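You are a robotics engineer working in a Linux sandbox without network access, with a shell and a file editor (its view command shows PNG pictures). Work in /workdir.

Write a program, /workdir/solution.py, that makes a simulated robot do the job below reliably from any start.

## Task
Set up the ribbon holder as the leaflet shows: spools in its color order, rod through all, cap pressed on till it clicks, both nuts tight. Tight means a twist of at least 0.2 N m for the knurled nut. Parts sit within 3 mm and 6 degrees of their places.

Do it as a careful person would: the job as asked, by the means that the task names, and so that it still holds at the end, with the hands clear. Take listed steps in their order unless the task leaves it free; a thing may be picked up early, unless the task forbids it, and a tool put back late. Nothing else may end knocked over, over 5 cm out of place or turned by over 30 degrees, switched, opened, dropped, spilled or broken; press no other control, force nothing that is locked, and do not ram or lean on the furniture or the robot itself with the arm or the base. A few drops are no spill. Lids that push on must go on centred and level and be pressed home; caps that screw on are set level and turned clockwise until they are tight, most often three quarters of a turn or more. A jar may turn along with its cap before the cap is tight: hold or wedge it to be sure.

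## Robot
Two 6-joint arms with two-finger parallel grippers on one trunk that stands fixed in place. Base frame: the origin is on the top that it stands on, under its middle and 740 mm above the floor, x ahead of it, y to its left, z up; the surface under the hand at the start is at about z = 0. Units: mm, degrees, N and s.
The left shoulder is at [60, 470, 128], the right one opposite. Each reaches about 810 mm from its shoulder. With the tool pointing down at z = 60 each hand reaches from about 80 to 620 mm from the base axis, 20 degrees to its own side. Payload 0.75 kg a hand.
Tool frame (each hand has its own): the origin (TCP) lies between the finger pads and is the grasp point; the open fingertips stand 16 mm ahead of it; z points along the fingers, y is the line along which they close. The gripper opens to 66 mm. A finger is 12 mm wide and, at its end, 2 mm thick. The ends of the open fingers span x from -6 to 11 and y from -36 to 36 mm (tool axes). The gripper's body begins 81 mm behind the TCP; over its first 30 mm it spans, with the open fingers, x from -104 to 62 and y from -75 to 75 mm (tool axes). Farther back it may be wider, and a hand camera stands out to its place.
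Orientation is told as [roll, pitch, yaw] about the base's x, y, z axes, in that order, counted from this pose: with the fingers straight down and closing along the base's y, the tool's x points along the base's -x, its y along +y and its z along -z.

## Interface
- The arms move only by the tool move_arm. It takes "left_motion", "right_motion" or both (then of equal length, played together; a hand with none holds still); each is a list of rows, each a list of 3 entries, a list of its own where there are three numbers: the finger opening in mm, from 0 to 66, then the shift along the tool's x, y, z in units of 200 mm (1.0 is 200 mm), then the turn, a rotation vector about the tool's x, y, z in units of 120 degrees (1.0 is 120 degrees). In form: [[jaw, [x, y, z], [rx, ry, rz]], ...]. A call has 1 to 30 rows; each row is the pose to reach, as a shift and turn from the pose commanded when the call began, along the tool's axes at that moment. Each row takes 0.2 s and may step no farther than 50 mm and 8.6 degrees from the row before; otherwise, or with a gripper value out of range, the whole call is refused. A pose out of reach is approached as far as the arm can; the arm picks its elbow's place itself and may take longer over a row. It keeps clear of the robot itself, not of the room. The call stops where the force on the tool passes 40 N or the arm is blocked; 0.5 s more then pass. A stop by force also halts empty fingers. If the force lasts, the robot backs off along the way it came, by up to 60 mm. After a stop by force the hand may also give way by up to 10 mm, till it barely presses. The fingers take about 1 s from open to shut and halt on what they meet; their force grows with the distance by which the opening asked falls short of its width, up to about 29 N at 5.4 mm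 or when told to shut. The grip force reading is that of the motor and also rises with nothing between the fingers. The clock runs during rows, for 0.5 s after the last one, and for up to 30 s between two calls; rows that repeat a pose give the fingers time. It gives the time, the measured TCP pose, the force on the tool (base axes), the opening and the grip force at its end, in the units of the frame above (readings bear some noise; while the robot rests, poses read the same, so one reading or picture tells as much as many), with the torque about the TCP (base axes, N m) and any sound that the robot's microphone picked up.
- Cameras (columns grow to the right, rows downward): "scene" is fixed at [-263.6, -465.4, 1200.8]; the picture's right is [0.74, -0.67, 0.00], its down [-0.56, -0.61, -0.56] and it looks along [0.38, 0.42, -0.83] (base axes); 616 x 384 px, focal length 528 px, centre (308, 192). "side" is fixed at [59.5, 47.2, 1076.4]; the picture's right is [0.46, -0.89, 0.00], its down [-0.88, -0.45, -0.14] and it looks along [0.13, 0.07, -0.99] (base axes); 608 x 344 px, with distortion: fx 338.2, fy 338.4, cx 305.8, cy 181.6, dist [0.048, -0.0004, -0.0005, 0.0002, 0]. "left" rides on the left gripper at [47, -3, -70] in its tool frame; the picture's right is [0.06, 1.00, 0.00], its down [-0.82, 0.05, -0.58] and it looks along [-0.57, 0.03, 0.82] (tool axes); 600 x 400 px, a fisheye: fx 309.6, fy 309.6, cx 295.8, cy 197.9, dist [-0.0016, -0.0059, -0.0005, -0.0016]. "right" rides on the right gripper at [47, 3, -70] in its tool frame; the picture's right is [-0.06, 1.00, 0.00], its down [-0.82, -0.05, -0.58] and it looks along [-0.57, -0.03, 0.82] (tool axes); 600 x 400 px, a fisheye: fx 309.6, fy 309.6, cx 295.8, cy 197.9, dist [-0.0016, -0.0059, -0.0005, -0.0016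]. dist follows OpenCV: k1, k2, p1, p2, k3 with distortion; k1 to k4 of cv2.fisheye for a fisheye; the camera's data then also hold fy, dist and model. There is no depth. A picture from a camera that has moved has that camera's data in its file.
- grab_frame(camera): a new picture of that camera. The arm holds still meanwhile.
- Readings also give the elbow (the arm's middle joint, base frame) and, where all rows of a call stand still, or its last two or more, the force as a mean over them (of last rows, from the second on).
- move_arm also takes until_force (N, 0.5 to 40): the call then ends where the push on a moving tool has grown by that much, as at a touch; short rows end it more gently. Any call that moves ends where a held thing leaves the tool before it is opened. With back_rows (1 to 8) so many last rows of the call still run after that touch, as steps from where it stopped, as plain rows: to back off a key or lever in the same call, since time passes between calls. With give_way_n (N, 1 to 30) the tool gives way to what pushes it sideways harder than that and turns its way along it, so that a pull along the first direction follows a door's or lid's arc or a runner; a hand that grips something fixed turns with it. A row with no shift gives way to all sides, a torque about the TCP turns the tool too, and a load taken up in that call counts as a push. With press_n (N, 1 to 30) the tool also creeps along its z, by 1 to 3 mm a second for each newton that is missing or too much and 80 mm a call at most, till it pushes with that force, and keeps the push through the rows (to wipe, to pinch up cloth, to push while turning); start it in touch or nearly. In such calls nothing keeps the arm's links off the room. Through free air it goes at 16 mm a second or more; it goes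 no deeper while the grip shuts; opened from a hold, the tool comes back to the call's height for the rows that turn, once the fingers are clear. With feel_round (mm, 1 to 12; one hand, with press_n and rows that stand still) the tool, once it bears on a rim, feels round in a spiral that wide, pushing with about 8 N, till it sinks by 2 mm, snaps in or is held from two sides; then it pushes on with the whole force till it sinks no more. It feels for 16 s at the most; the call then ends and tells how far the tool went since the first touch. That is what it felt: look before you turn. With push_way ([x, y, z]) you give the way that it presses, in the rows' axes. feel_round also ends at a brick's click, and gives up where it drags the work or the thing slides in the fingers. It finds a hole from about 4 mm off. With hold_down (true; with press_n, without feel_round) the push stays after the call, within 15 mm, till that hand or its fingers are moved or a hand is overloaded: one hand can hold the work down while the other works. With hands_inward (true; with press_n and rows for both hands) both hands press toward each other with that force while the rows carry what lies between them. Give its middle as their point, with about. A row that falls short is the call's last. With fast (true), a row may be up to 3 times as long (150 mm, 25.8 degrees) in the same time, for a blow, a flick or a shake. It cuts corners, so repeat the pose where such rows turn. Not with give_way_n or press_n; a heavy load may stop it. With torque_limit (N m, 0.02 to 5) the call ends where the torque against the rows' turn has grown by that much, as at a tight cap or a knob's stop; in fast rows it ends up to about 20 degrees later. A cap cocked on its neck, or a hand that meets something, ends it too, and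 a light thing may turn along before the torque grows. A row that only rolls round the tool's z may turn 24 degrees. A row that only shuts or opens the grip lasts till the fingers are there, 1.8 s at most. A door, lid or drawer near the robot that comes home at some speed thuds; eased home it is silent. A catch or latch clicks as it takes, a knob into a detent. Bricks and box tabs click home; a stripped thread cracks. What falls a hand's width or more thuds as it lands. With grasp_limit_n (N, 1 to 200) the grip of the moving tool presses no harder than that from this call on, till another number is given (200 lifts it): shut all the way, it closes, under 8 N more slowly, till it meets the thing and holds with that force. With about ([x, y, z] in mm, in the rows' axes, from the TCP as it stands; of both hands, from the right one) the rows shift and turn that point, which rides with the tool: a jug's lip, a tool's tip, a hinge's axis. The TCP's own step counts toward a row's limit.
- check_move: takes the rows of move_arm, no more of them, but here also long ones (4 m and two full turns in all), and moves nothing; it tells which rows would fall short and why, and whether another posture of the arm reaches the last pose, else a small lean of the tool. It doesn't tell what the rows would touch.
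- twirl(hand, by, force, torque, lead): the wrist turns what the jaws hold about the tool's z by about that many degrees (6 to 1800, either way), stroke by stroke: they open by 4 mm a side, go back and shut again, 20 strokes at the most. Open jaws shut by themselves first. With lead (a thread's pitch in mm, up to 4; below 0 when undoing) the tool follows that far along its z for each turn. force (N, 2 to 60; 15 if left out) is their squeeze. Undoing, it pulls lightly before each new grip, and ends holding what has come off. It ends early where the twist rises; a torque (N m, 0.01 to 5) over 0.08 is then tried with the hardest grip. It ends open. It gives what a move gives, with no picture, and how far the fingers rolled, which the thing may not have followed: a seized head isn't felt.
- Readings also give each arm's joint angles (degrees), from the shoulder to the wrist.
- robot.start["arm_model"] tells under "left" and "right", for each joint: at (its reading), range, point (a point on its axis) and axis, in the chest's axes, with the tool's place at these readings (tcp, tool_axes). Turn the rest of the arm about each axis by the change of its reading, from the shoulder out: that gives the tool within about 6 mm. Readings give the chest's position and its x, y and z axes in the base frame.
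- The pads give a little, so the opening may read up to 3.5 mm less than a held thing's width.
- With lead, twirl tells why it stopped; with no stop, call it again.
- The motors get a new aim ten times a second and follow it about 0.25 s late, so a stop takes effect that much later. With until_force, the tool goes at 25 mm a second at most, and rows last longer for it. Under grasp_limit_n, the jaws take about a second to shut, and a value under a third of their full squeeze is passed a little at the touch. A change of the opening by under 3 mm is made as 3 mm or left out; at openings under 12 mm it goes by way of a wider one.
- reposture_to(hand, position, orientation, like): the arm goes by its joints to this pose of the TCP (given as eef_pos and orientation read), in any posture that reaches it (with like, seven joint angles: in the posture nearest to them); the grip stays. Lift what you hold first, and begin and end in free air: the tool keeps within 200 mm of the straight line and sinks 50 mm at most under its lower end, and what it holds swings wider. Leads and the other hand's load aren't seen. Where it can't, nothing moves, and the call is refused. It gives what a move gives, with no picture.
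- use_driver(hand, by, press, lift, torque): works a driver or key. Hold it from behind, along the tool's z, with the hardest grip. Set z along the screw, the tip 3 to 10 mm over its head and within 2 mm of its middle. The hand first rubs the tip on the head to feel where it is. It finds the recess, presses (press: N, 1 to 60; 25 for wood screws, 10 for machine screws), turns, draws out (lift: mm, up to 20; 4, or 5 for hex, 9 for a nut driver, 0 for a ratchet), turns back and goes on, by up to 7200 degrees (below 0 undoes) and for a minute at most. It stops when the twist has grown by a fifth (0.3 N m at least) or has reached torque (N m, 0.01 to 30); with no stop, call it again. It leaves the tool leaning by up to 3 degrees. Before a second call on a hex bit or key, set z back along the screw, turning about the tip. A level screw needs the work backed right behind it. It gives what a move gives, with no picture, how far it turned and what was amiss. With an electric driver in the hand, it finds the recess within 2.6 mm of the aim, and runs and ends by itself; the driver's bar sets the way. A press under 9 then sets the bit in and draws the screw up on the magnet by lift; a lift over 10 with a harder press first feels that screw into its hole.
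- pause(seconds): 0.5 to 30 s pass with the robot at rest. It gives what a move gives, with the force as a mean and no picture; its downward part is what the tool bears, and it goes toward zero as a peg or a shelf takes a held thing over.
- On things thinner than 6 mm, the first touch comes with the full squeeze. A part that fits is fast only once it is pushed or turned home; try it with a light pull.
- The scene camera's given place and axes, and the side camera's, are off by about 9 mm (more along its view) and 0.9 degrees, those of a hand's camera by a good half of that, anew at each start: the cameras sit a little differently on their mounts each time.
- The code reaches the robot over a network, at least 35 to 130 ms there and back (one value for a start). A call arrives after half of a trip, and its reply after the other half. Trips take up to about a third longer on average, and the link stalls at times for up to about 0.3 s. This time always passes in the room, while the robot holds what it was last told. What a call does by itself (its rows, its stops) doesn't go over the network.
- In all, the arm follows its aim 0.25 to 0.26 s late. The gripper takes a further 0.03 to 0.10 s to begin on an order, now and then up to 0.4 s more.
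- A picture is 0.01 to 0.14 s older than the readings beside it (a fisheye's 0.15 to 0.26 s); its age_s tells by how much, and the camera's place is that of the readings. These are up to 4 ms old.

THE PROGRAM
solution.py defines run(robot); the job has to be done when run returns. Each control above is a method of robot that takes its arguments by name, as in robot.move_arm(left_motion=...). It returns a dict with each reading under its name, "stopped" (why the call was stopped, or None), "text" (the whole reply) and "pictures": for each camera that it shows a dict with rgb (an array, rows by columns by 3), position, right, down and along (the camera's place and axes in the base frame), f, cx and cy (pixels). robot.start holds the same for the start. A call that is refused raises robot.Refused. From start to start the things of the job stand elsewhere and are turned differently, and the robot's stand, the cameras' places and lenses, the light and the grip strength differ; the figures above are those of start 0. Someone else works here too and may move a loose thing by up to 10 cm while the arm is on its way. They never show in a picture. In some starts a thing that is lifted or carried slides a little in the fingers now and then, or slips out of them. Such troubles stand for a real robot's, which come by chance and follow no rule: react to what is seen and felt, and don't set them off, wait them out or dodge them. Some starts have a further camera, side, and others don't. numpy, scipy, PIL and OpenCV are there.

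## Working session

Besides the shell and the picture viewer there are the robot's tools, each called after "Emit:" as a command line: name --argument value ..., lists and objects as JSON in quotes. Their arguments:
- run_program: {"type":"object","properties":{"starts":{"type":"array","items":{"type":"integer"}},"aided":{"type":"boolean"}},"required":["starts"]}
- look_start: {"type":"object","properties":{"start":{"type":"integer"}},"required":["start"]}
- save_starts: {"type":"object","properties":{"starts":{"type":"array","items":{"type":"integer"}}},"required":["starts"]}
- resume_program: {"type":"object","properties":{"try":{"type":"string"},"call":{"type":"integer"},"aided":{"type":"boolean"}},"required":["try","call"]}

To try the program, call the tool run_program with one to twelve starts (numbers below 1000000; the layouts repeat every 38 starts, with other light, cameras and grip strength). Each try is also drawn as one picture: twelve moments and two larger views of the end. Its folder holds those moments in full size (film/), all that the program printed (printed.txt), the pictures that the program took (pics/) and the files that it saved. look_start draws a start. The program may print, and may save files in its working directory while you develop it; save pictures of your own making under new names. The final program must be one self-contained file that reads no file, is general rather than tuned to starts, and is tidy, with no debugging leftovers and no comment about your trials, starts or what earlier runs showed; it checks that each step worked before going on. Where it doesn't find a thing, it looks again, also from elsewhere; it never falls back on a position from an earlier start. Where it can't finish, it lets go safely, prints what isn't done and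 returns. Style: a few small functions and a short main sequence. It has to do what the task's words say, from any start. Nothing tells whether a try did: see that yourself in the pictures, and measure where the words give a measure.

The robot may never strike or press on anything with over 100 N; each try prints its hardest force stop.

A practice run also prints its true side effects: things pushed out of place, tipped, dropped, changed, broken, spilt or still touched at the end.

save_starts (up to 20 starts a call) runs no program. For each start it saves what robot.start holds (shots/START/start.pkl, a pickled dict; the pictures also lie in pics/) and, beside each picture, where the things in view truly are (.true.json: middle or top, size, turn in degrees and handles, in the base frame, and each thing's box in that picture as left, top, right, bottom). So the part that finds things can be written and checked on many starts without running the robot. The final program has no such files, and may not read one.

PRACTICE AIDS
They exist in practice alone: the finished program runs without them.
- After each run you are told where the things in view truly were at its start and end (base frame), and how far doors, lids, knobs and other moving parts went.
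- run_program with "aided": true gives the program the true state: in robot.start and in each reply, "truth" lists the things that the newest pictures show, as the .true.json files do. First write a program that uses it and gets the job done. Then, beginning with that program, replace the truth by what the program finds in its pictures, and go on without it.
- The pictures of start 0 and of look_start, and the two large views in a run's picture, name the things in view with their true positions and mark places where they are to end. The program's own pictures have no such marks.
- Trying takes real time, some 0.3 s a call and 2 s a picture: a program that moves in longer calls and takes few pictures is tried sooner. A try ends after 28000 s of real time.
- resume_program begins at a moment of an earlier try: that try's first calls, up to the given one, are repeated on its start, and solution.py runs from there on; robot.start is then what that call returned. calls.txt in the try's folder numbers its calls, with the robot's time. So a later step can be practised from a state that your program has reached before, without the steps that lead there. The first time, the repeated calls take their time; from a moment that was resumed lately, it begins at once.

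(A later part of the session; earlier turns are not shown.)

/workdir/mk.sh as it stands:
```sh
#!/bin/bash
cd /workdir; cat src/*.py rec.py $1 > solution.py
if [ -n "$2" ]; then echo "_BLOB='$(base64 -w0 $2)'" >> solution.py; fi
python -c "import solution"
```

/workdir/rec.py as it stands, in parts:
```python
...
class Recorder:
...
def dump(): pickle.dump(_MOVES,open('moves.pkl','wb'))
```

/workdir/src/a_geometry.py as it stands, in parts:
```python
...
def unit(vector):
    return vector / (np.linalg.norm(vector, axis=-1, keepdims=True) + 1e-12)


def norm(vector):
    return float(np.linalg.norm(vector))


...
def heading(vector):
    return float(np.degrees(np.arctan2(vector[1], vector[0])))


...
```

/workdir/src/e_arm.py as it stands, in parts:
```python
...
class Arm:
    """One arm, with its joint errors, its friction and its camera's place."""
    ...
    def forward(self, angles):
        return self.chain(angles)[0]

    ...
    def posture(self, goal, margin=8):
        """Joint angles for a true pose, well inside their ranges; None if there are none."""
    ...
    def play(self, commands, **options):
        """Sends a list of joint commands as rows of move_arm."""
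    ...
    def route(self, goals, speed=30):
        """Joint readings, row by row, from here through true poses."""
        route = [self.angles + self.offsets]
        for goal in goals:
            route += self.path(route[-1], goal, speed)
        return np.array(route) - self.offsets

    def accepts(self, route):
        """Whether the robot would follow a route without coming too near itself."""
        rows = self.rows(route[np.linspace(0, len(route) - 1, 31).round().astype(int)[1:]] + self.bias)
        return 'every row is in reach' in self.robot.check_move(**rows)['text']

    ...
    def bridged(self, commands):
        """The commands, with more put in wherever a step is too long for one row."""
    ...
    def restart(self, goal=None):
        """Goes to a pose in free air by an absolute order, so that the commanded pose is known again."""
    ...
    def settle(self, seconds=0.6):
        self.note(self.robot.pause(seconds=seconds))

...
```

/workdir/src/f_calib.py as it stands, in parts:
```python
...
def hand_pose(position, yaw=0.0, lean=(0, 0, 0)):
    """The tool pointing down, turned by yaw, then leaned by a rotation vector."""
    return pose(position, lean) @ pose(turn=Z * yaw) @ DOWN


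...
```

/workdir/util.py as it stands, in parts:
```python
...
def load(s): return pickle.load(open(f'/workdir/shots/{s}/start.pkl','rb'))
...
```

```bash
cd /workdir; cat src/g_cell.py src/h_handle.py src/i_steps.py
```

```text
# ---------------------------------------------------------------- what is where

# where the hands wait and look from, in the robot's frame: x, y, yaw and the lean back towards the robot
PARK = {'left': (295, 400, 0, 0), 'right': (285, -300, 0, 0)}
LOOKOUTS = {'left': ((195, 360, 110, 0), (130, 190, 0, 15), (225, 220, 0, 0), (345, 150, 0, 0), (455, 310, 0, -8),
                     (475, 480, 0, 0), (345, 440, 0, 0), (235, 410, 0, 0)),
            'right': ((130, -140, 0, 10), (215, -130, 0, 0), (345, -90, 0, 0), (420, -190, 0, -8), (345, -300, 0, 0),
                      (225, -270, 0, 10))}
LOOK_HEIGHT = 240.0
WORK_AREA = np.array([[-30, -460], [680, 690]])


class Thing:
    def __init__(self, kind, frame, support=None):
        self.kind, self.frame, self.support = kind, frame, support and (support, frame.copy())

    @property
    def body(self):
        return self.kind.shape, self.frame

    def apart(self, other):
        return norm(self.frame[:2, 3] - other.frame[:2, 3]) > 15 and gap(self.body, other.body) > -1.5


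def raised(frame, height):
    return shifted(frame, Z * max(0.0, height - frame[2, 3]))


class Cell:
    """The arms and all that is known of the table, in the holder's frame."""

    def __init__(self, robot):
        self.arms = self.left, self.right = Arm(robot, 'left'), Arm(robot, 'right')
        self.fixed, self.loose, self.seated, self.views = [(HOLDER, ORIGIN)], [], [], []
        self.leaflet, self.drawn = None, False

    def obstacles(self, without=None):
        return self.fixed + [thing.body for thing in self.loose + self.seated if thing is not without]

    def ground(self, point):
        """The height of what a part would lie on there; None outside the work area."""
        place = apply(inv(self.left.base), point)[:2]
        if ((place > WORK_AREA[0]) & (place < WORK_AREA[1])).all():
            return FLOOR if HOLDER.distances(np.array([[point[0], point[1], FLOOR / 2]]))[0] < 0 else TABLE
        return None

    def room(self, bodies, without=None):
        """The least distance of bodies from the table and from all other things."""
        least = min(apply(frame, shape.corners)[:, 2].min() - TABLE for shape, frame in bodies)
        return min(least, *(gap(body, other) for body in bodies for other in self.obstacles(without)))

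    def station(self, arm, x, y, yaw, lean):
        return hand_pose(apply(arm.base, (x, y, LOOK_HEIGHT)), yaw, Y * lean)

    def way(self, arm, goal, *beyond):
        """Poses that lead up, across and down to a goal, clear of all things and of the robot; None if none do."""
        middle = self.station(arm, *PARK[arm.side])
        ways = [[raised(arm.tool, height), raised(goal, height), goal] for height in (0, 90, 120, 160, 210)]
        for goals in ways + [[raised(arm.tool, 160), middle, raised(goal, 160), goal]]:
            try:
                route = arm.route(goals, 15)
            except Trouble:
                continue
            tools = [arm.forward(angles + arm.offsets) for angles in route]
            bodies = [(make_fingers(arm.jaw if arm.thing is None else round(arm.opening)), ORIGIN), (HAND, ORIGIN)]
            bodies += [(arm.thing.kind.shape, arm.held)] if arm.thing else []
            rooms = np.array([self.room([(shape, tool @ frame) for shape, frame in bodies], arm.thing) for tool in tools])
            steps = np.arange(len(tools))
            wanted = np.minimum(np.minimum(rooms[0] - 1 + steps, rooms[-1] - 1 + steps[::-1]), 12)
            if (rooms >= wanted).all() and arm.accepts(arm.route([*goals, *beyond], 15)):
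                return goals
        return None

    def make_room(self, arm):
        """Parks the other arm, unless it holds something."""
        for other in self.arms:
            park = self.station(other, *PARK[other.side])
            if other is not arm and other.thing is None and norm(other.tool[:3, 3] - park[:3, 3]) > 30:
                self.follow(other, park)

    def travel(self, arm, goal):
        self.make_room(arm)
        self.follow(arm, goal)

    def follow(self, arm, goal):
        goals = self.way(arm, goal)
        if goals is None:
            raise Trouble(f'there is no way for the {arm.side} arm to {goal[:3, 3].round()}')
        arm.move(*goals)
        miss = twist(inv(goal) @ arm.tool)
        if arm.reply['stopped'] or norm(miss[:3]) > 16 or norm(miss[3:]) > 3:
            log('MISS', goal[:3, 3], miss)
            arm.restart()
            raise Trouble(f'the {arm.side} arm was held up on its way')

    def look(self, arm):
        picture = arm.look()
        self.mask(picture)
        return picture

    def mask(self, picture):
        picture.hiding = [(HOLDER, ORIGIN)]
        if self.leaflet is not None:
            picture.clear *= 1 - picture.covered(LEAFLET, self.leaflet)

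    def survey(self, shift=(0, 0)):
        """Pictures of the whole work area from above."""
        self.views = []
        for arm in self.arms:
            for x, y, yaw, lean in LOOKOUTS[arm.side]:
                try:
                    self.travel(arm, self.station(arm, x + shift[0], y + shift[1], yaw, lean))
                    self.views.append(self.look(arm))
                except Trouble as trouble:
                    log('LOOKOUT', trouble)
                    continue

    def find(self, kind, pictures, count=1):
        """Adds up to so many parts of a kind from the pictures to the loose things; returns how many."""
        found = []
        for rank, (rest, support) in enumerate(kind.rests):
            found += [(score * (0.85 if rank else 1), Thing(kind, frame, support))
                      for score, frame in sightings(kind, rest, pictures, self.ground) if score > 0.15]
            best = []
            for score, thing in sorted(found, key=lambda each: -each[0]):
                others = self.loose + self.seated + [other for _, other in best]
                if len(best) < count and all(thing.apart(other) for other in others):
                    best.append((score, thing))
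            if sum(score > 0.3 for score, _ in best) == count:
                break
        log('find', kind.name, [(round(float(score), 2), twist(thing.frame)[[0, 1, 2, 5]].round().astype(int).tolist()) for score, thing in best])
        self.loose += [thing for _, thing in best]
        self.fixed += [thing.support for _, thing in best if thing.support]
        return len(best)

    def find_leaflet(self):
        guess = self.left.base @ pose((495, 80, TABLE))
        shifts = np.array([[x, y, 0] for x in range(-60, 61, 5) for y in range(-260, 261, 10)])
        pictures = [picture for picture in self.views if picture.frame[0, 3] > guess[0, 3] - 230]
        found = fit(LEAFLET, pictures, seek(LEAFLET, pictures, guess, shifts, range(-12, 13, 3))[0],
                    (10, 15, 1, 0.3, 1, 3), (12, 8, 4, 3))
        log('leaflet', twist(found.frame), found.share, found.count)
        return found.frame if found.share > 0.35 and found.count > 100 else None


def read_order(leaflet, pictures):
    """The spools' colours from left to right in the leaflet's view from above; None if they can't be read."""
    slope = unit(np.array([152.0, 0, 265]))
    votes = np.zeros((5, len(SPOOLS)))
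    for place in range(5):
        patch = np.array([slope * up - Y * (96 + 19 * place + aside) for up in range(52, 69, 2) for aside in (-3, 0, 3)])
        for picture in pictures:
            pixels = picture.project(apply(leaflet, patch))
            if picture.shows(pixels).all() and norm(picture.frame[:3, 3] - apply(leaflet, patch[0])) < 420:
                votes[place] += [sample(picture.mask(colour), pixels).mean() for colour in SPOOLS]
    order = [list(SPOOLS)[best] for best in votes.argmax(1)]
    log('order', order, votes.max(1), votes.sum(1))
    sure = votes.max(1) > np.maximum(0.5, 0.65 * votes.sum(1))
    return order if len(set(order)) == 5 and sure.all() else None


def spot_holder(arm, picture):
    """Sets the arm's base roughly from a picture of the holder; returns whether it showed."""
    patches = [cells for cells in blobs(picture, 'holder', 25) if 9 * len(cells) > 5000]
    if patches:
        guess = pose(max(patches, key=len).mean(0))
        frame = seek(HOLDER, [picture], guess, level_grid(110, 5), range(-12, 13, 4))[0]
        found = fit(HOLDER, [picture], frame, (15, 15, 15, 4, 4, 4), (20, 12, 12, 8, 4, 4, 3, 2))
        log(arm.side, 'spot', found.share, found.count, twist(found.frame))
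        if found.share > 0.5 and found.count > 60:
            arm.base = inv(pose(found.frame[:3, 3] * [1, 1, 0])) @ arm.base
            return True
    return False


def get_ready(cell):
    """Calibrates both arms, finds the parts and reads the leaflet; returns the colour order."""
    left, right = cell.arms
    right.restart(cell.station(right, *PARK['right']))
    for x, y in ((300, 230), (300, 110), (220, 250), (400, 200), (220, 80)):
        left.restart(cell.station(left, x, y, 0, 0))
        if spot_holder(left, left.look()):
            break
    else:
        raise Trouble('the holder is nowhere to be seen')
    Calibration(left).run()
    left.move(cell.station(left, *PARK['left']))
    right.base = left.base
    Calibration(right).run()
    for shift in ((0, 0), (-25, 40), (20, -50)):
        cell.survey(shift)
        leaflet = cell.find_leaflet()
        order = leaflet is not None and read_order(leaflet, cell.views)
        if order:
            break
    else:
        raise Trouble('the leaflet could not be read')
    cell.leaflet = leaflet
    cell.fixed.append((LEAFLET, leaflet))
    for picture in cell.views:
        cell.mask(picture)
    for kind, count in ((BAR, 1), (NUT, 2), *((spool, 1) for spool in SPOOLS.values()), (ROD, 1), (CAP, 1), (DIVIDER, 4)):
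        cell.find(kind, cell.views, count)
    return order


# ---------------------------------------------------------------- picking and placing

STANDOFF = 45.0


def jaw_for(width):
    return min(OPEN, round(width + 12))


def holds(cell, arm, thing, frame, grip):
    """The ways to have a thing in this grip at a pose, as (cost, the thing's pose), the cheapest first."""
    hold, width, _ = grip
    hand = (make_fingers(jaw_for(width)), HAND)
    frames = [frame @ symmetry for symmetry in thing.kind.symmetries]
    leans = [angle_between((each @ hold)[:3, 2], -Z) for each in frames]
    rated = []
    for index in np.argsort(leans):
        lean, tool = leans[index], frames[index] @ hold
        if lean > min([62] + [cost + 10 for cost, _ in rated]):
            break
        tools = tool, backed(tool, STANDOFF / 2), backed(tool, STANDOFF), shifted(tool, Z * STANDOFF)
        postures = [arm.posture(each) for each in tools[::3]]
        if all(angles is not None for angles in postures):
            room = min(cell.room([(shape, each) for shape in hand], thing) for each in tools)
            strain = max(0, 35 - postures[1][2]) + abs(postures[0][5]) / 20
            if room > 0.3:
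                rated.append((lean + strain + 12 * max(0, 2.5 - room) + max(0, 8 - room), frames[index]))
    return sorted(rated, key=lambda each: each[0])


def plans(cell, thing, start, goal, arms=None):
    """The ways in which one arm can take a thing from one pose to another: (cost, arm, grip, start, goal)."""
    found = []
    for arm in arms or cell.arms:
        near = all(norm((frame[:3, 3] - arm.shoulder)[:2]) < 740 for frame in (start, goal))
        for grip in thing.kind.grips if near else ():
            ends = holds(cell, arm, thing, goal, grip)
            starts = holds(cell, arm, thing, start, grip) if ends else []
            found += [(first + last + grip[2], arm, grip, begin, end) for first, begin in starts[:6] for last, end in ends[:1]]
    return sorted(found, key=lambda plan: plan[0])


def grasp(cell, thing, options):
    """Shuts a hand on a thing by the first plan that the robot accepts; returns the arm and the goal planned."""
    for cost, arm, (hold, width, _), start, goal in options[:12]:
        tool = start @ hold
        cell.make_room(arm)
        if cell.way(arm, backed(tool, STANDOFF), tool):
            break
        log('  refused', twist(tool))
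    else:
        raise Trouble(f'no arm can take the {thing.kind.name}')
    log('pick', thing.kind.name, arm.side, 'cost', round(cost), twist(tool))
    cell.travel(arm, backed(tool, STANDOFF))
    picture = cell.look(arm)
    score, thing.frame = refit(thing.kind.rough, [picture], start)
    log('  seen', score, twist(thing.frame)[:3] - twist(start)[:3], twist(thing.frame @ inv(start))[3:])
    keep('seen', picture, [thing.body])
    if score < 0.2:
        raise Trouble(f'the {thing.kind.name} is not where it was')
    tool = thing.frame @ hold
    arm.jaw = float(jaw_for(width))
    arm.run_up(backed(tool, 22), -15 * tool[:3, 2], 1.5, 2)
    arm.move(tool, speed=5)
    arm.set_jaw(0)
    slip = twist(inv(arm.tool) @ tool)
    log('  closed', arm.opening, slip, arm.force)
    if not width - 4.5 < arm.opening < width + 2:
        raise Trouble(f'the {thing.kind.name} was missed')
    arm.thing, arm.held = thing, pose(slip[:3] * [1, 0, 1], slip[3:] * [0, 1, 0]) @ inv(hold)
    return arm, goal


def pick(cell, thing, options):
    arm, goal = grasp(cell, thing, options)
    if thing.kind is DIVIDER:
        draw_out(cell, arm)
    arm.move(shifted(arm.tool, Z * 30), speed=8)
    return arm, goal


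def draw_out(cell, arm):
    """Slides the dividers' block, by the divider in the hand, until the arm has room to take each of them."""
    normal = unit(arm.thing.frame[:3, 1] * [1, 1, 0])
    normal *= np.sign(normal @ (arm.thing.frame[:3, 3] - arm.shoulder))
    row = [thing for thing in cell.loose if thing.kind is DIVIDER and thing.support]
    for distance in range(0, 41, 4):
        if all(norm((thing.frame[:3, 3] + distance * normal - arm.shoulder)[:2]) > 175 for thing in row):
            break
    if distance and arm.thing.support and not cell.drawn:
        log('  draw', distance)
        start = arm.tool[:3, 3]
        arm.move(shifted(arm.tool, normal * (distance + 1)), speed=3, learn=False)
        for thing in row:
            shift = normal * (normal @ (arm.tool[:3, 3] - start) - 1)
            thing.frame, thing.support[1][:] = shifted(thing.frame, shift), shifted(thing.support[1], shift)
        cell.drawn = True


def miss_of(arm, frame):
    """How far the held thing is from a pose: shift and turn, along the holder's axes."""
    now = arm.tool @ arm.held
    return np.r_[now[:3, 3] - frame[:3, 3], twist(now @ inv(frame))[3:]]


def sight(cell, arm, doubt=(2, 0.5, 2, 1, 4, 1)):
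    """Looks at the held thing and the holder; returns the holder's pose as the arm would have to take it."""
    picture, shape = cell.look(arm), arm.thing.kind.shape
    picture.hiding = []
    found = fit(shape, [picture], arm.tool @ arm.held, doubt, (12, 8, 4, 3, 2), arm.tool)
    change = twist(inv(arm.tool) @ found.frame @ inv(arm.held))
    arm.held = inv(arm.tool) @ found.frame
    picture.hiding = [(shape, found.frame)] + [thing.body for thing in cell.seated]
    holder = fit(HOLDER, [picture], ORIGIN, (1, 1, 1, 0.3, 0.3, 0.3), (4, 3, 2), pose(arm.tool[:3, 3]))
    log('  sight', found.share, found.count, change, '| holder', holder.share, holder.count,
        twist(holder.frame @ pose(arm.tool[:3, 3])) - np.r_[arm.tool[:3, 3], 0, 0, 0])
    keep('sight', picture, [(shape, found.frame), (HOLDER, holder.frame)])
    return holder.frame


def spots(cell, thing):
    """Poses in which a thing could lie on the table between the arms, the roomiest and handiest first."""
    rated = []
    for rest, support in thing.kind.rests:
        for x, y, yaw in np.mgrid[140:421:20, -120:121:30, 0:180:45].reshape(3, -1).T if support is None else ():
            frame = pose(apply(cell.left.base, (x, y, 0)) * [1, 1, 0] + Z * TABLE, Z * yaw) @ rest
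            room = min(gap((thing.kind.shape, frame), other, 35) for other in cell.obstacles(thing))
            if room > 8 and cell.ground(frame[:3, 3]) == TABLE:
                rated.append((np.hypot(x - 240, 2 * y) / 10 + yaw / 45 - room, frame))
        if rated:
            break
    return [frame for _, frame in sorted(rated, key=lambda each: each[0])]


def lay_down(cell, arm, frame):
    tool = frame @ inv(arm.held)
    cell.travel(arm, shifted(tool, Z * 25))
    arm.move(shifted(tool, Z * 8), speed=4)
    arm.move(shifted(tool, -Z), speed=3, learn=False)
    log('  laid', miss_of(arm, frame), arm.force)
    let_go(arm).support = None


def fetch(cell, thing, seat):
    """Gets a thing into a hand that can seat it, by way of the table if need be."""
    options = plans(cell, thing, thing.frame, seat)
    if not options or options[0][0] > 90:
        for spot in spots(cell, thing)[:12]:
            second = plans(cell, thing, spot, seat)
            first = second and plans(cell, thing, thing.frame, spot)
            if first:
                lay_down(cell, *pick(cell, thing, first))
                options = plans(cell, thing, thing.frame, seat)
                break
    return pick(cell, thing, options)


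def let_go(arm):
    thing, arm.thing = arm.thing, None
    thing.frame = arm.tool @ arm.held
    arm.set_jaw(jaw_for(arm.opening))
    arm.move(backed(arm.tool, STANDOFF), speed=10)
    arm.set_jaw(OPEN)
    return thing


def check(cell, arm, thing, seat):
    picture = cell.look(arm)
    picture.hiding += [other.body for other in cell.seated]
    found = fit(thing.kind.shape, [picture], seat, (3, 3, 3, 3, 3, 3))
    log('  check', found.share, found.count, found.frame[:3, 3] - seat[:3, 3], twist(found.frame @ inv(seat))[3:])
    keep('check', picture, [(thing.kind.shape, found.frame)])
    cell.loose.remove(thing)
    cell.seated.append(thing)


def set_in(cell, arm, seat, depth):
    """Lowers the held thing into a seat that is so deep."""
    cell.travel(arm, shifted(seat, Z * (depth + 14)) @ inv(arm.held))
    for attempt in range(12):
        if attempt % 3 == 0:
            place = sight(cell, arm) @ seat
        tool = place @ inv(arm.held)
        arm.run_up(shifted(tool, Z * (depth + 4)), Z * 10, 1.2, 2)
        arm.move(shifted(tool, Z * (depth - 6)), speed=3, learn=False)
        log('  entering', miss_of(arm, place), arm.force)
        if miss_of(arm, place)[2] < depth - 2.8:
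            break
        arm.move(shifted(tool, Z * (depth + 14)), speed=4, learn=False)
    else:
        raise Trouble(f'the {arm.thing.kind.name} does not go in')
    for z in range(int(depth) - 14, 0, -8):
        arm.move(shifted(tool, Z * z), speed=4, learn=False)
        log('  going', z, miss_of(arm, place), arm.force)
    arm.move(shifted(tool, -Z), speed=4, learn=False)
    log('  down', miss_of(arm, place), arm.force)
    check(cell, arm, let_go(arm), place)


# ---------------------------------------------------------------- the steps

ROD_SEAT = pose((0, -WALL_OUT - 11.4, ROD_HEIGHT))
CAP_SEAT = pose((0, WALL_OUT + 12, ROD_HEIGHT))
BAR_SEAT = pose((STUD_X, 0, COLLAR_TOP + 5.4))
ROD_LENGTH = 230.3


def thread_rod(cell, arm, seat):
    def tool_at(tip):
        """The tool's pose with the rod's tip at that y and its head a little high while there is room for that."""
        point = apply(seat, Y * ROD_LENGTH)
        line = pose(point + Y * (tip - point[1]), X * -np.interp(tip, (-WALL_OUT, -40), (1.2, 0)))
        return holder @ line @ shifted(seat, -point) @ inv(arm.held)

    def tip_now():
        return apply(inv(holder) @ arm.tool @ arm.held, Y * ROD_LENGTH)

    holder = ORIGIN
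    cell.travel(arm, shifted(tool_at(-WALL_OUT - 20), Z * 8))
    for _ in range(2):
        holder = sight(cell, arm, (1, 0.5, 1, 1, 4, 1.5))
        arm.run_up(tool_at(-WALL_OUT - 8), -12 * Y)
        log('  tip', tip_now())
    for tip in (-85, -45, 0, 45, 85, 105, 117.7):
        arm.move(tool_at(tip), speed=5)
        log('  tip', tip, tip_now(), 'head', (arm.tool @ arm.held)[:3, 3], arm.force)
        if tip_now()[1] < tip - 8:
            keep('stuck', cell.look(arm), [(ROD.shape, arm.tool @ arm.held)])
            raise Trouble('the rod is stuck')
    check(cell, arm, let_go(arm), holder @ seat)


def press_cap(cell, arm, seat):
    cell.travel(arm, shifted(seat, Y * 32) @ inv(arm.held))
    rod, other = next(thing for thing in cell.seated if thing.kind is ROD), cell.right
    grasp(cell, rod, plans(cell, rod, rod.frame, rod.frame, [other]))
    back = other.tool
    other.move(shifted(back, Y * 4), speed=2, learn=False)
    log('  back', other.tool[:3, 3] - back[:3, 3], other.force)
    place = sight(cell, arm) @ seat
    tool = place @ inv(arm.held)
    arm.run_up(shifted(tool, Y * 21), Y * 10)
    for y in (12, 6, 3, 0, -3, -6, -9, -12, -15):
        other.move(shifted(back, Y * (4 + max(0, 6 - y))), speed=2, learn=False)
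        arm.move(shifted(tool, Y * y), speed=2, learn=False)
        log('  cap', y, miss_of(arm, place), arm.force, 'right', other.tool[:3, 3] - back[:3, 3], other.force)
        if y in (6, -6, -15):
            keep('cap', cell.look(arm), [(CAP.shape, arm.tool @ arm.held)])
    arm.move(shifted(tool, -Y * 2), speed=3, learn=False)
    other.move(back, speed=3, learn=False)
    check(cell, arm, let_go(arm), place)
    let_go(other)


def screw_nut(cell, arm, seat):
    top = shifted(seat, Z * (STUD_TOP + 8.7 - seat[2, 3]))
    cell.travel(arm, shifted(top, Z * 14) @ inv(arm.held))
    holder = sight(cell, arm)
    tool = holder @ top @ inv(arm.held)
    arm.run_up(shifted(tool, Z * 4), Z * 10, 0.6, 4)
    for z in (0, -3, -6, -9):
        arm.move(shifted(tool, Z * z), speed=2, learn=False)
        log('  nut', z, miss_of(arm, holder @ top), arm.force)
    keep('nut', cell.look(arm), [(NUT.shape, arm.tool @ arm.held)])
    for _ in range(4):
        arm.note(arm.robot.twirl(hand=arm.side, by=900, force=20, torque=0.3, lead=1.0))
        log('  twirl', miss_of(arm, holder @ top), arm.opening, arm.force, arm.reply['stopped'])
        keep('nut', cell.look(arm), [(NUT.shape, seat)])
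    arm.command = arm.angles + arm.bias
    check(cell, arm, let_go(arm), holder @ seat)
```

```bash
cd /workdir; cat > t38.py <<'E'
import pickle, numpy as np
np.set_printoptions(suppress=True,linewidth=220,precision=2)
for st in (0,7):
    D=pickle.load(open(f'runs/019_start{st}/sweep.pkl','rb'))
    print('start',st, D[0][1])
    for rep in range(10):
        rows=[d for d in D if d[0]==rep]
        if rep<4 and st==0:
            print('rep',rep)
            for j in (0,1,2,4):
                print('  j',j,np.array([(d[1]-d[2])[j] for d in rows]))
        elif rep<4:
            print('rep',rep,'mean',np.mean([(d[1]-d[2]) for d in rows[12:]],0),'sd',np.std([(d[1]-d[2]) for d in rows[12:]],0))
        else:
            print('rep',rep,*[(d[1]-d[2]) for d in rows[1:]])
    idx=[i for i,d in enumerate(D) if d[0]==-1]
    print('creep',np.array([D[i][2]-D[i-1][2] for i in idx]).std(0))
E
python t38.py; ls runs/019_start0 | head
```

```text
start 0 [48.26  9.49 89.61  0.25 81.2   2.22]
rep 0
  j 0 [ 0.09  0.24  0.23  0.11  0.09 -0.02  0.04  0.18  0.1   0.21  0.06  0.22  0.23  0.02  0.18  0.21  0.05  0.13  0.23  0.08  0.08  0.13  0.27  0.22]
  j 1 [ 0.17 -0.08  0.01 -0.12 -0.08  0.14  0.16 -0.05  0.02  0.23  0.01  0.24  0.17  0.12  0.33  0.22  0.08  0.19 -0.09  0.04  0.08  0.06 -0.13  0.03]
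  j 2 [-0.83 -0.54 -0.26 -0.04  0.13 -0.24 -0.29 -0.06 -0.1  -0.17 -0.18 -0.43 -0.39 -0.26 -0.59 -0.37 -0.17 -0.22 -0.02 -0.05 -0.09 -0.06 -0.    0.11]
  j 4 [ 0.1  -0.11 -0.08 -0.18 -0.28  0.06  0.24  0.04 -0.02 -0.04 -0.02  0.14  0.32  0.04  0.1   0.08  0.05  0.06 -0.13 -0.05  0.1   0.03 -0.1  -0.15]
rep 1
  j 0 [-0.07 -0.18 -0.04 -0.07 -0.13 -0.22 -0.02 -0.11 -0.06  0.01 -0.02 -0.24 -0.22 -0.38 -0.11 -0.14 -0.2  -0.07 -0.23 -0.16 -0.32 -0.28 -0.23 -0.11]
  j 1 [-0.29 -0.55 -0.79 -1.05 -1.31 -1.53 -1.73 -1.97 -2.21 -2.34 -2.42 -2.15 -2.36 -2.19 -2.33 -2.07 -2.21 -2.45 -2.18 -2.35 -2.19 -2.33 -2.42 -1.96]
  j 2 [-0.29 -0.54 -0.72 -0.76 -0.45 -0.57 -0.73 -0.67 -0.52 -0.73 -0.68 -0.85 -0.78 -0.78 -0.79 -0.85 -1.03 -0.69 -0.78 -0.76 -0.81 -0.58 -0.6  -0.77]
  j 4 [ 0.08  0.03 -0.03 -0.09 -0.15 -0.1   0.18 -0.07 -0.1   0.06 -0.07  0.14 -0.01  0.04  0.09  0.15  0.38 -0.08 -0.01 -0.06  0.08 -0.08 -0.11  0.13]
rep 2
  j 0 [ 0.16  0.1  -0.04  0.01  0.04  0.07  0.13  0.26  0.17  0.29  0.15  0.07  0.05 -0.15  0.04 -0.06  0.03 -0.02  0.08  0.12  0.13  0.08  0.31  0.22]
  j 1 [-1.57 -1.34 -1.05 -0.8  -0.52 -0.32 -0.09 -0.07  0.13 -0.06  0.11  0.04  0.02 -0.12  0.12 -0.05  0.01  0.14  0.14  0.17  0.28  0.15 -0.3  -0.14]
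  j 2 [-0.48 -0.26 -0.29 -0.36 -0.61 -0.34 -0.23 -0.07 -0.29 -0.06 -0.28 -0.07 -0.14  0.02 -0.37 -0.16 -0.22 -0.12 -0.23 -0.27 -0.4  -0.24  0.    0.07]
  j 4 [-0.11  0.02  0.18  0.13  0.3   0.03  0.06  0.01  0.2  -0.04  0.11  0.04  0.03  0.08  0.21  0.12  0.18 -0.04  0.05  0.03 -0.01  0.14 -0.09 -0.03]
rep 3
  j 0 [-0.02 -0.01 -0.04 -0.09 -0.14  0.03 -0.04  0.1   0.02  0.14  0.07  0.02 -0.12  0.07 -0.13  0.09 -0.03  0.02 -0.1  -0.26 -0.23 -0.28 -0.16 -0.12]
  j 1 [-0.51 -0.75 -0.99 -1.27 -1.5  -1.69 -1.94 -2.02 -2.24 -2.38 -2.13 -2.35 -2.25 -2.39 -2.28 -2.37 -2.31 -2.46 -2.4  -2.15 -2.31 -2.11 -2.12 -2.19]
  j 2 [-0.31 -0.55 -0.69 -0.66 -0.78 -0.84 -0.72 -0.82 -0.92 -0.74 -0.91 -0.84 -0.9  -0.76 -0.81 -0.75 -0.88 -0.73 -0.89 -1.03 -0.95 -1.08 -1.19 -0.88]
  j 4 [ 0.1   0.31  0.21  0.03  0.09  0.19  0.12  0.05  0.32 -0.14  0.18 -0.06  0.12 -0.05  0.08  0.05  0.22  0.17  0.04  0.25  0.15  0.23  0.29 -0.05]
rep 4 [ 0.13  0.07 -0.07  0.28 -0.18  0.07] [ 0.02 -0.13  0.32  0.3  -0.21  0.07] [ 0.11 -0.08  0.16  0.32 -0.24  0.06]
rep 5 [-0.1  -2.39 -0.74 -0.1   0.18 -0.24] [-0.16 -2.54 -0.73  0.02  0.05 -0.25] [-0.31 -2.09 -1.27 -0.1   0.45 -0.11]
rep 6 [ 0.06  0.04 -0.02  0.31 -0.16  0.08] [ 0.06 -0.03 -0.05 -0.05 -0.16  0.23] [ 0.11  0.07 -0.18  0.12  0.03  0.15]
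rep 7 [-0.02 -2.36 -0.88 -0.24  0.05  0.16] [ 0.05 -2.13 -1.03 -0.1   0.15  0.26] [-0.19 -2.14 -1.16 -0.11  0.42 -0.45]
rep 8 [ 0.2   0.05 -0.05  0.21 -0.27  0.16] [ 0.25  0.09 -0.12  0.29 -0.15  0.24] [ 0.36  0.12 -0.04  0.21 -0.34  0.39]
rep 9 [-0.26 -2.18 -0.86 -0.12 -0.17 -0.27] [-0.32 -2.17 -0.86  0.08  0.17 -0.24] [-0.29 -2.14 -0.84 -0.12  0.12 -0.45]
creep [0.04 0.11 0.15 0.02 0.05 0.03]
start 7 [48.29  9.54 89.51  0.25 81.24  2.22]
rep 0 mean [ 0.14 -0.07 -0.15  0.15 -0.06  0.18] sd [0.07 0.09 0.13 0.13 0.14 0.12]
rep 1 mean [-0.12 -2.09 -0.82 -0.14  0.19 -0.16] sd [0.06 0.12 0.14 0.09 0.15 0.12]
rep 2 mean [ 0.12 -0.11 -0.08  0.19 -0.11  0.14] sd [0.09 0.1  0.13 0.12 0.16 0.12]
rep 3 mean [-0.11 -2.03 -0.9  -0.15  0.24 -0.07] sd [0.1  0.09 0.12 0.09 0.11 0.18]
rep 4 [-0.01  0.01 -0.22  0.29 -0.03  0.25] [ 0.23 -0.16 -0.03  0.12 -0.21  0.39] [ 0.03 -0.14 -0.1   0.19 -0.02 -0.05]
rep 5 [-0.17 -1.81 -1.12  0.02  0.49 -0.23] [-0.17 -2.13 -0.77 -0.09 -0.07 -0.35] [-0.06 -2.17 -0.63 -0.21 -0.18 -0.23]
rep 6 [ 0.05 -0.3   0.16  0.13 -0.42  0.14] [ 0.03 -0.03 -0.01  0.13 -0.12  0.19] [ 0.09  0.03 -0.28  0.19  0.21  0.04]
rep 7 [-0.09 -2.08 -0.89 -0.23  0.18  0.08] [-0.19 -2.1  -0.88 -0.07  0.14 -0.12] [-0.14 -1.83 -1.23 -0.25  0.49 -0.42]
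rep 8 [ 0.19  0.21 -0.35  0.24 -0.23  0.15] [ 0.4   0.27 -0.53 -0.07  0.02  0.4 ] [ 0.27  0.32 -0.62  0.24  0.16  0.37]
rep 9 [ 0.01 -1.88 -1.21 -0.09  0.38 -0.13] [ 0.03 -1.82 -1.29  0.    0.32  0.09] [-0.09 -1.91 -1.14 -0.18  0.28 -0.15]
creep [0.05 0.1  0.17 0.08 0.08 0.07]
calls.txt
film
film.png
pics
printed.txt
solution.py
sweep.pkl
```

```bash
cd /workdir; ls runs/*/moves.pkl; cat t37.py; cat ds.py | head -40; python - <<'E'
import pickle, numpy as np
np.set_printoptions(suppress=True,linewidth=220,precision=2)
for st in (0,7):
    D=pickle.load(open(f'runs/019_start{st}/sweep.pkl','rb'))
    idx=[i for i,d in enumerate(D) if d[0]==-1]
    for i in idx: print(D[i-1][0], D[i-1][1]-D[i-1][2], D[i][1]-D[i][2])
S=pickle.load(open('shots/0/start.pkl','rb'))
m=S['arm_model']['left']
for k,v in m.items(): print(k,np.array(v))
E
```

```text
runs/012_start0/moves.pkl
runs/012_start2/moves.pkl
runs/014_start2/moves.pkl
runs/014_start7/moves.pkl
runs/018_start0/moves.pkl
from dv import *
M=pickle.load(open(sys.argv[1]+'/moves.pkl','rb'))
for m in M:
    if int(sys.argv[2])<=m['n']<=int(sys.argv[3]):
        J=[1,2,4]
        print(m['n'],m['side'][0],len(m['c']),'ang',m['b'][J].round(),'moved',(m['b']-m['a'])[J],'cmd moved',(m['c'][-1]-m['c0'])[J],'lag',(m['c'][-1]-m['b'])[J],'bias',m['bias'][J],'fr',m['fr'][J],'F',m['f'].round())
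from dv import *
np.set_printoptions(suppress=True,linewidth=200,precision=2)
FING=make_fingers(66)
def dataset(run):
    D=pickle.load(open(f'/workdir/runs/{run}/pics.pkl','rb')); st=load(int(run.split('start')[1]))
    G={h:table_gains(st['pictures'][h]['rgb']) for h in ('left','right')}
    for p in D['pics']:
        q=Picture(p['data'],p['frame'],G[p['cam']]); q.clear*=1-q.covered(FING,p['tool']); p['pic']=q
    return D
RUNS=['008_start%d'%s for s in (2,7,15,24,11,30)]
0 [ 0.22  0.03  0.11  0.23 -0.15  0.13] [ 0.18 -0.02 -0.04  0.22 -0.08  0.16]
1 [-0.11 -1.96 -0.77 -0.02  0.13 -0.27] [-0.09 -1.84 -0.74 -0.01  0.15 -0.26]
2 [ 0.22 -0.14  0.07  0.33 -0.03  0.07] [ 0.21 -0.24 -0.05  0.32  0.03  0.07]
3 [-0.12 -2.19 -0.88 -0.21 -0.05 -0.31] [-0.09 -2.07 -0.68 -0.19 -0.07 -0.3 ]
4 [ 0.11 -0.08  0.16  0.32 -0.24  0.06] [ 0.05 -0.13  0.02  0.33 -0.21 -0.02]
5 [-0.31 -2.09 -1.27 -0.1   0.45 -0.11] [-0.28 -1.95 -1.06 -0.1   0.36 -0.14]
6 [ 0.11  0.07 -0.18  0.12  0.03  0.15] [ 0.11  0.02 -0.28  0.11  0.03  0.15]
7 [-0.19 -2.14 -1.16 -0.11  0.42 -0.45] [-0.15 -1.98 -0.99 -0.09  0.4  -0.43]
8 [ 0.36  0.12 -0.04  0.21 -0.34  0.39] [ 0.25 -0.02 -0.13  0.19 -0.28  0.35]
9 [-0.29 -2.14 -0.84 -0.12  0.12 -0.45] [-0.27 -2.08 -0.61 -0.1   0.09 -0.44]
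0 [ 0.12  0.07 -0.23  0.23 -0.    0.28] [ 0.11  0.01 -0.32  0.22  0.08  0.28]
1 [-0.21 -2.38 -0.49 -0.11 -0.   -0.01] [-0.17 -2.31 -0.33 -0.1  -0.03 -0.04]
2 [ 0.02 -0.03 -0.13  0.36 -0.09 -0.03] [-0.   -0.08 -0.35  0.19  0.12 -0.02]
3 [-0.19 -2.01 -1.   -0.12  0.32 -0.35] [-0.18 -1.91 -0.81 -0.11  0.28 -0.34]
4 [ 0.03 -0.14 -0.1   0.19 -0.02 -0.05] [ 0.02 -0.23 -0.2   0.17  0.02 -0.05]
5 [-0.06 -2.17 -0.63 -0.21 -0.18 -0.23] [-0.   -2.03 -0.44 -0.22 -0.21 -0.25]
6 [ 0.09  0.03 -0.28  0.19  0.21  0.04] [ 0.03 -0.01 -0.42  0.22  0.3   0.  ]
7 [-0.14 -1.83 -1.23 -0.25  0.49 -0.42] [-0.13 -1.71 -1.03 -0.21  0.41 -0.42]
8 [ 0.27  0.32 -0.62  0.24  0.16  0.37] [ 0.13  0.16 -0.72  0.2   0.21  0.26]
9 [-0.09 -1.91 -1.14 -0.18  0.28 -0.15] [-0.06 -1.79 -0.91  0.    0.2   0.06]
at [30.23 -9.3   0.   98.8  -0.05 90.99 30.17]
range [[-175.  175.]
 [-104.   70.]
 [   0.    0.]
 [   2.  178.]
 [-175.  175.]
 [-105.  126.]
 [-175.  175.]]
point [[ 60.  470.  -48. ]
 [ 60.  470.    0. ]
 [ 60.  470.    0. ]
 [ 68.9 464.8 305.7]
 [241.7 364.1 307.5]
 [328.1 313.8 308.3]
 [327.4 314.3 203.6]]
axis [[ 0.    0.   -1.  ]
 [ 0.5   0.86  0.  ]
 [ 0.    0.    0.  ]
 [ 0.5   0.86  0.  ]
 [-0.86  0.5  -0.01]
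 [ 0.5   0.86  0.  ]
 [ 0.01 -0.01  1.  ]]
slides [False False False False False False False]
tcp [326.8 314.8 108.6]
tool_axes [[-1.    0.    0.01]
 [ 0.    1.    0.01]
 [-0.01  0.01 -1.  ]]
```

```bash
cd /workdir; cat > t39.py <<'E'
import pickle, numpy as np, glob
np.set_printoptions(suppress=True,linewidth=220,precision=3)
def feats(b):
    t2,t3,t4,t5=np.radians(b[1:5])
    # upper arm lean from the vertical, forearm, hand
    f=t2+t3+np.radians(0)
    e=306*np.sin(t2+np.radians(11.2)); w=300*np.sin(f); 
    hand=np.sin(f)*np.cos(t5)+np.cos(f)*np.sin(t5)*np.cos(t4)
    return np.array([e/300,w/300,hand])
for run in sorted(glob.glob('runs/*/moves.pkl')):
    M=pickle.load(open(run,'rb'))
    for side in ('left','right'):
        R=[m for m in M if m['side']==side and not m['stop']]
        print(run,side,len(R))
        for j in range(6):
            for s in (1,-1):
                A=[];y=[]
                for m in R:
                    c=np.vstack([m['c0'],m['c']])[:,j]
                    if len(c)<4: continue
                    # monotone at the end, and really moved
                    d=np.diff(c); k=len(d)
                    while k>0 and d[k-1]*s>=-1e-6: k-=1
                    run_len=(c[-1]-c[k])*s
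                    if run_len>(3.5 if j==1 else 2) and m['tool'][2,3]>95:
                        A.append(np.r_[1,feats(m['b'])]); y.append(c[-1]-m['b'][j])
                if len(y)<10: continue
                A=np.array(A);y=np.array(y)
                cols={0:[0],1:[0,1,2,3],2:[0,2,3],3:[0],4:[0,3],5:[0]}[j]
                w=np.ones(len(y))
                for _ in range(5):
                    p=np.linalg.lstsq(A[:,cols]*w[:,None],y*w,rcond=None)[0]; r=y-A[:,cols]@p; w=1/np.hypot(1,r/.3)
                if j in(1,2,4) or '014_start7' in run: print('   j',j,s,len(y),p,'sd',round(1.48*np.median(abs(r)),2),round(r.std(),2))
E
python t39.py
```

```text
Traceback (most recent call last):
  File "/workdir/t39.py", line 13, in <module>
    R=[m for m in M if m['side']==side and not m['stop']]
                       ~^^^^^^^^
TypeError: tuple indices must be integers or slices, not str
```

```bash
cd /workdir; python - <<'E'
import pickle,glob
for run in sorted(glob.glob('runs/*/moves.pkl')):
    M=pickle.load(open(run,'rb')); print(run,len(M),type(M[0]), M[0] if isinstance(M[0],tuple) and '012_start0' in run else '')
E
ls runs; du -sh runs; df -h . | tail -1
```

```text
runs/012_start0/moves.pkl 118 <class 'tuple'> (array([ 4.47020709e+01, -3.88793230e+00,  9.31184212e+01,  6.50311695e-02,
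        9.13881691e+01,  4.46838652e+01]), array([[ 4.57626346e+01, -1.15633676e+00,  9.08927461e+01,
         4.93346639e-02,  9.10680245e+01,  3.96895816e+01],
       [ 4.66215594e+01,  7.51984535e-01,  8.89729513e+01,
         3.12417849e-02,  9.10153608e+01,  3.48437764e+01],
       [ 4.74326888e+01,  2.68840847e+00,  8.69550442e+01,
         1.13332450e-02,  9.10327750e+01,  2.99502778e+01],
       [ 4.81995358e+01,  4.65494566e+00,  8.48341108e+01,
        -9.86601811e-03,  9.11606070e+01,  2.50125769e+01],
       [ 4.89253112e+01,  6.65431868e+00,  8.26041116e+01,
        -2.16442281e-02,  9.16897882e+01,  2.00338594e+01],
       [ 4.96129517e+01,  8.69007437e+00,  8.02576140e+01,
        -3.22454935e-02,  9.19365539e+01,  1.50170339e+01],
       [ 5.02651440e+01,  1.07667437e+01,  7.77854317e+01,
        -4.16594014e-02,  9.22680877e+01,  9.96475838e+00],
       [ 5.08843485e+01,  1.28900703e+01,  7.51761299e+01,
        -4.98762533e-02,  9.26900663e+01,  4.87946446e+00],
       [ 5.14728196e+01,  1.50673408e+01,  7.24153280e+01,
        -5.68877171e-02,  9.32095706e+01, -2.36621218e-01],
       [ 5.14728196e+01,  1.50673408e+01,  7.24153280e+01,
        -5.68877171e-02,  9.32095706e+01, -2.36621218e-01]]), array([ 5.15229388e+01,  1.50041791e+01,  7.35121091e+01, -1.94953335e-01,
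        9.31774984e+01,  8.82645073e-02]), {}, '')
runs/012_start2/moves.pkl 116 <class 'tuple'> 
runs/014_start2/moves.pkl 136 <class 'tuple'> 
runs/014_start7/moves.pkl 132 <class 'tuple'> 
runs/018_start0/moves.pkl 29 <class 'dict'> 
003_start0
004_start0
004_start2
004_start7
005_start0
006_start0
006_start2
007_start0
008_start11
008_start15
008_start2
008_start24
008_start30
008_start7
009_start2
010_start0
010_start30
011_start0
011_start2
012_start0
012_start2
013_start0
014_start2
014_start7
015_start0
016_start0
016_start2
017_start0
018_start0
019_start0
019_start7
1.3G	runs
/dev/vda        252G  2.9G   79G   4% /
```

```bash
cd /workdir; python - <<'E'
import pickle,glob
M=pickle.load(open('runs/014_start2/moves.pkl','rb')); print([type(x) if not hasattr(x,'shape') else x.shape for x in M[5]], M[5][3:])
E
cat > t39.py <<'E'
import pickle, numpy as np, glob
np.set_printoptions(suppress=True,linewidth=220,precision=3)
def feats(b):
    t2,t3,t4,t5=np.radians(b[1:5])
    f=t2+t3
    e=306*np.sin(t2+np.radians(11.2)); w=300*np.sin(f); 
    hand=np.sin(f)*np.cos(t5)+np.cos(f)*np.sin(t5)*np.cos(t4)
    return np.array([e/300,w/300,hand])
def moves(run):
    M=pickle.load(open(run,'rb'))
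    if isinstance(M[0],tuple):
        out=[]
        for m in M:
            arr=[x for x in m if hasattr(x,'shape')]
            side=[x for x in m if x in ('left','right')] if False else [x for x in m if isinstance(x,str) and x in('left','right')]
            out.append(dict(a=arr[0],c=arr[1],b=arr[2],c0=arr[1][0],side=side[0] if side else 'any',stop=None))
        return out
    return M
for run in sorted(glob.glob('runs/*/moves.pkl')):
    M=moves(run)
    for side in ('left','right','any'):
        R=[m for m in M if m['side']==side and not m['stop']]
        if R: print(run,side,len(R))
        for j in range(6):
            for s in (1,-1):
                A=[];y=[]
                for m in R:
                    c=np.vstack([m['c0'],m['c']])[:,j]
                    if len(c)<4: continue
                    d=np.diff(c); k=len(d)
                    while k>0 and d[k-1]*s>=-1e-6: k-=1
                    run_len=(c[-1]-c[k])*s
                    if run_len>(3.5 if j==1 else 2):
                        A.append(np.r_[1,feats(m['b'])]); y.append(c[-1]-m['b'][j])
                if len(y)<10: continue
                A=np.array(A);y=np.array(y)
                cols={0:[0],1:[0,1,2,3],2:[0,2,3],3:[0],4:[0,3],5:[0]}[j]
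                w=np.ones(len(y))
                for _ in range(5):
                    p=np.linalg.lstsq(A[:,cols]*w[:,None],y*w,rcond=None)[0]; r=y-A[:,cols]@p; w=1/np.hypot(1,r/.3)
                if j in(1,2,4) or '014_start7' in run: print('   j',j,s,len(y),p,'sd',round(1.48*np.median(abs(r)),2),round(r.std(),2))
E
python t39.py
```

```text
[(6,), (12, 6), (6,), <class 'dict'>, <class 'str'>] ({}, '')
runs/012_start0/moves.pkl any 118
   j 2 1 11 [ 0.922 -0.779 -0.935] sd 0.29 0.21
   j 4 1 10 [0.171 1.825] sd 0.15 0.17
   j 4 -1 13 [-0.241  0.485] sd 0.09 0.18
runs/012_start2/moves.pkl any 116
   j 2 1 10 [-0.902  1.062  0.092] sd 0.12 0.1
   j 2 -1 12 [-0.939  0.049 -0.031] sd 0.13 0.17
   j 4 1 13 [0.195 2.495] sd 0.23 0.19
   j 4 -1 13 [-0.298  0.084] sd 0.13 0.15
runs/014_start2/moves.pkl any 136
   j 2 1 10 [-0.579  0.716 -0.193] sd 0.07 0.17
   j 4 1 12 [0.216 2.134] sd 0.26 0.21
   j 4 -1 14 [-0.255 -0.09 ] sd 0.14 0.15
runs/014_start7/moves.pkl any 132
   j 0 -1 10 [-0.156] sd 0.19 0.18
   j 4 -1 14 [-0.159  0.328] sd 0.1 0.16
   j 5 -1 11 [-0.186] sd 0.21 0.25
runs/018_start0/moves.pkl left 19
runs/018_start0/moves.pkl right 10
```

```bash
cd /workdir; cat > exp10.py <<'E'
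def run(robot):
    robot=Recorder(robot); arms=[Arm(robot,'left'),Arm(robot,'right')]; rng=np.random.default_rng(1); out=[]
    for a in arms: a.base=np.eye(4)
    for a in arms[::-1]: a.restart(hand_pose((295,400 if a.side=='left' else -300,240)))
    for a in arms:
        n=0
        while n<22:
            p=(rng.uniform(120,430),rng.uniform(-100,450) if a.side=='left' else rng.uniform(-350,200),rng.uniform(130,170))
            out_dir=unit((p-a.shoulder)*[1,1,0])
            lean=rng.normal(0,18,3)*[1,1,0]*(n%2)
            g=hand_pose(p,heading(out_dir)+rng.uniform(-70,70),lean)
            q=a.posture(g,12)
            if q is None or norm((p-a.shoulder)[:2])<190: continue
            s=rng.choice([-1,1],6); d=s*np.array([2,4,3,3,3,3])
            try:
                r=a.route([a.forward(q-d)])
            except Trouble: continue
            if not a.accepts(r): continue
            n+=1
            a.play(a.bridged(list(r[1:])+[q-d]*2+list(np.linspace(q-d,q,7))+[q])); b0=a.angles.copy(); a.settle(1); out.append((a.side,q,s,b0,a.angles.copy(),a.force))
            a.play(a.bridged([q+d/2,q+d,q+d]+list(np.linspace(q+d,q,7))+[q])); b0=a.angles.copy(); a.settle(1); out.append((a.side,q,-s,b0,a.angles.copy(),a.force))
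        a.restart(hand_pose((295,400 if a.side=='left' else -300,240)))
    pickle.dump(out,open('lags.pkl','wb'))
E
./mk.sh exp10.py
```

```text
(no output)
```

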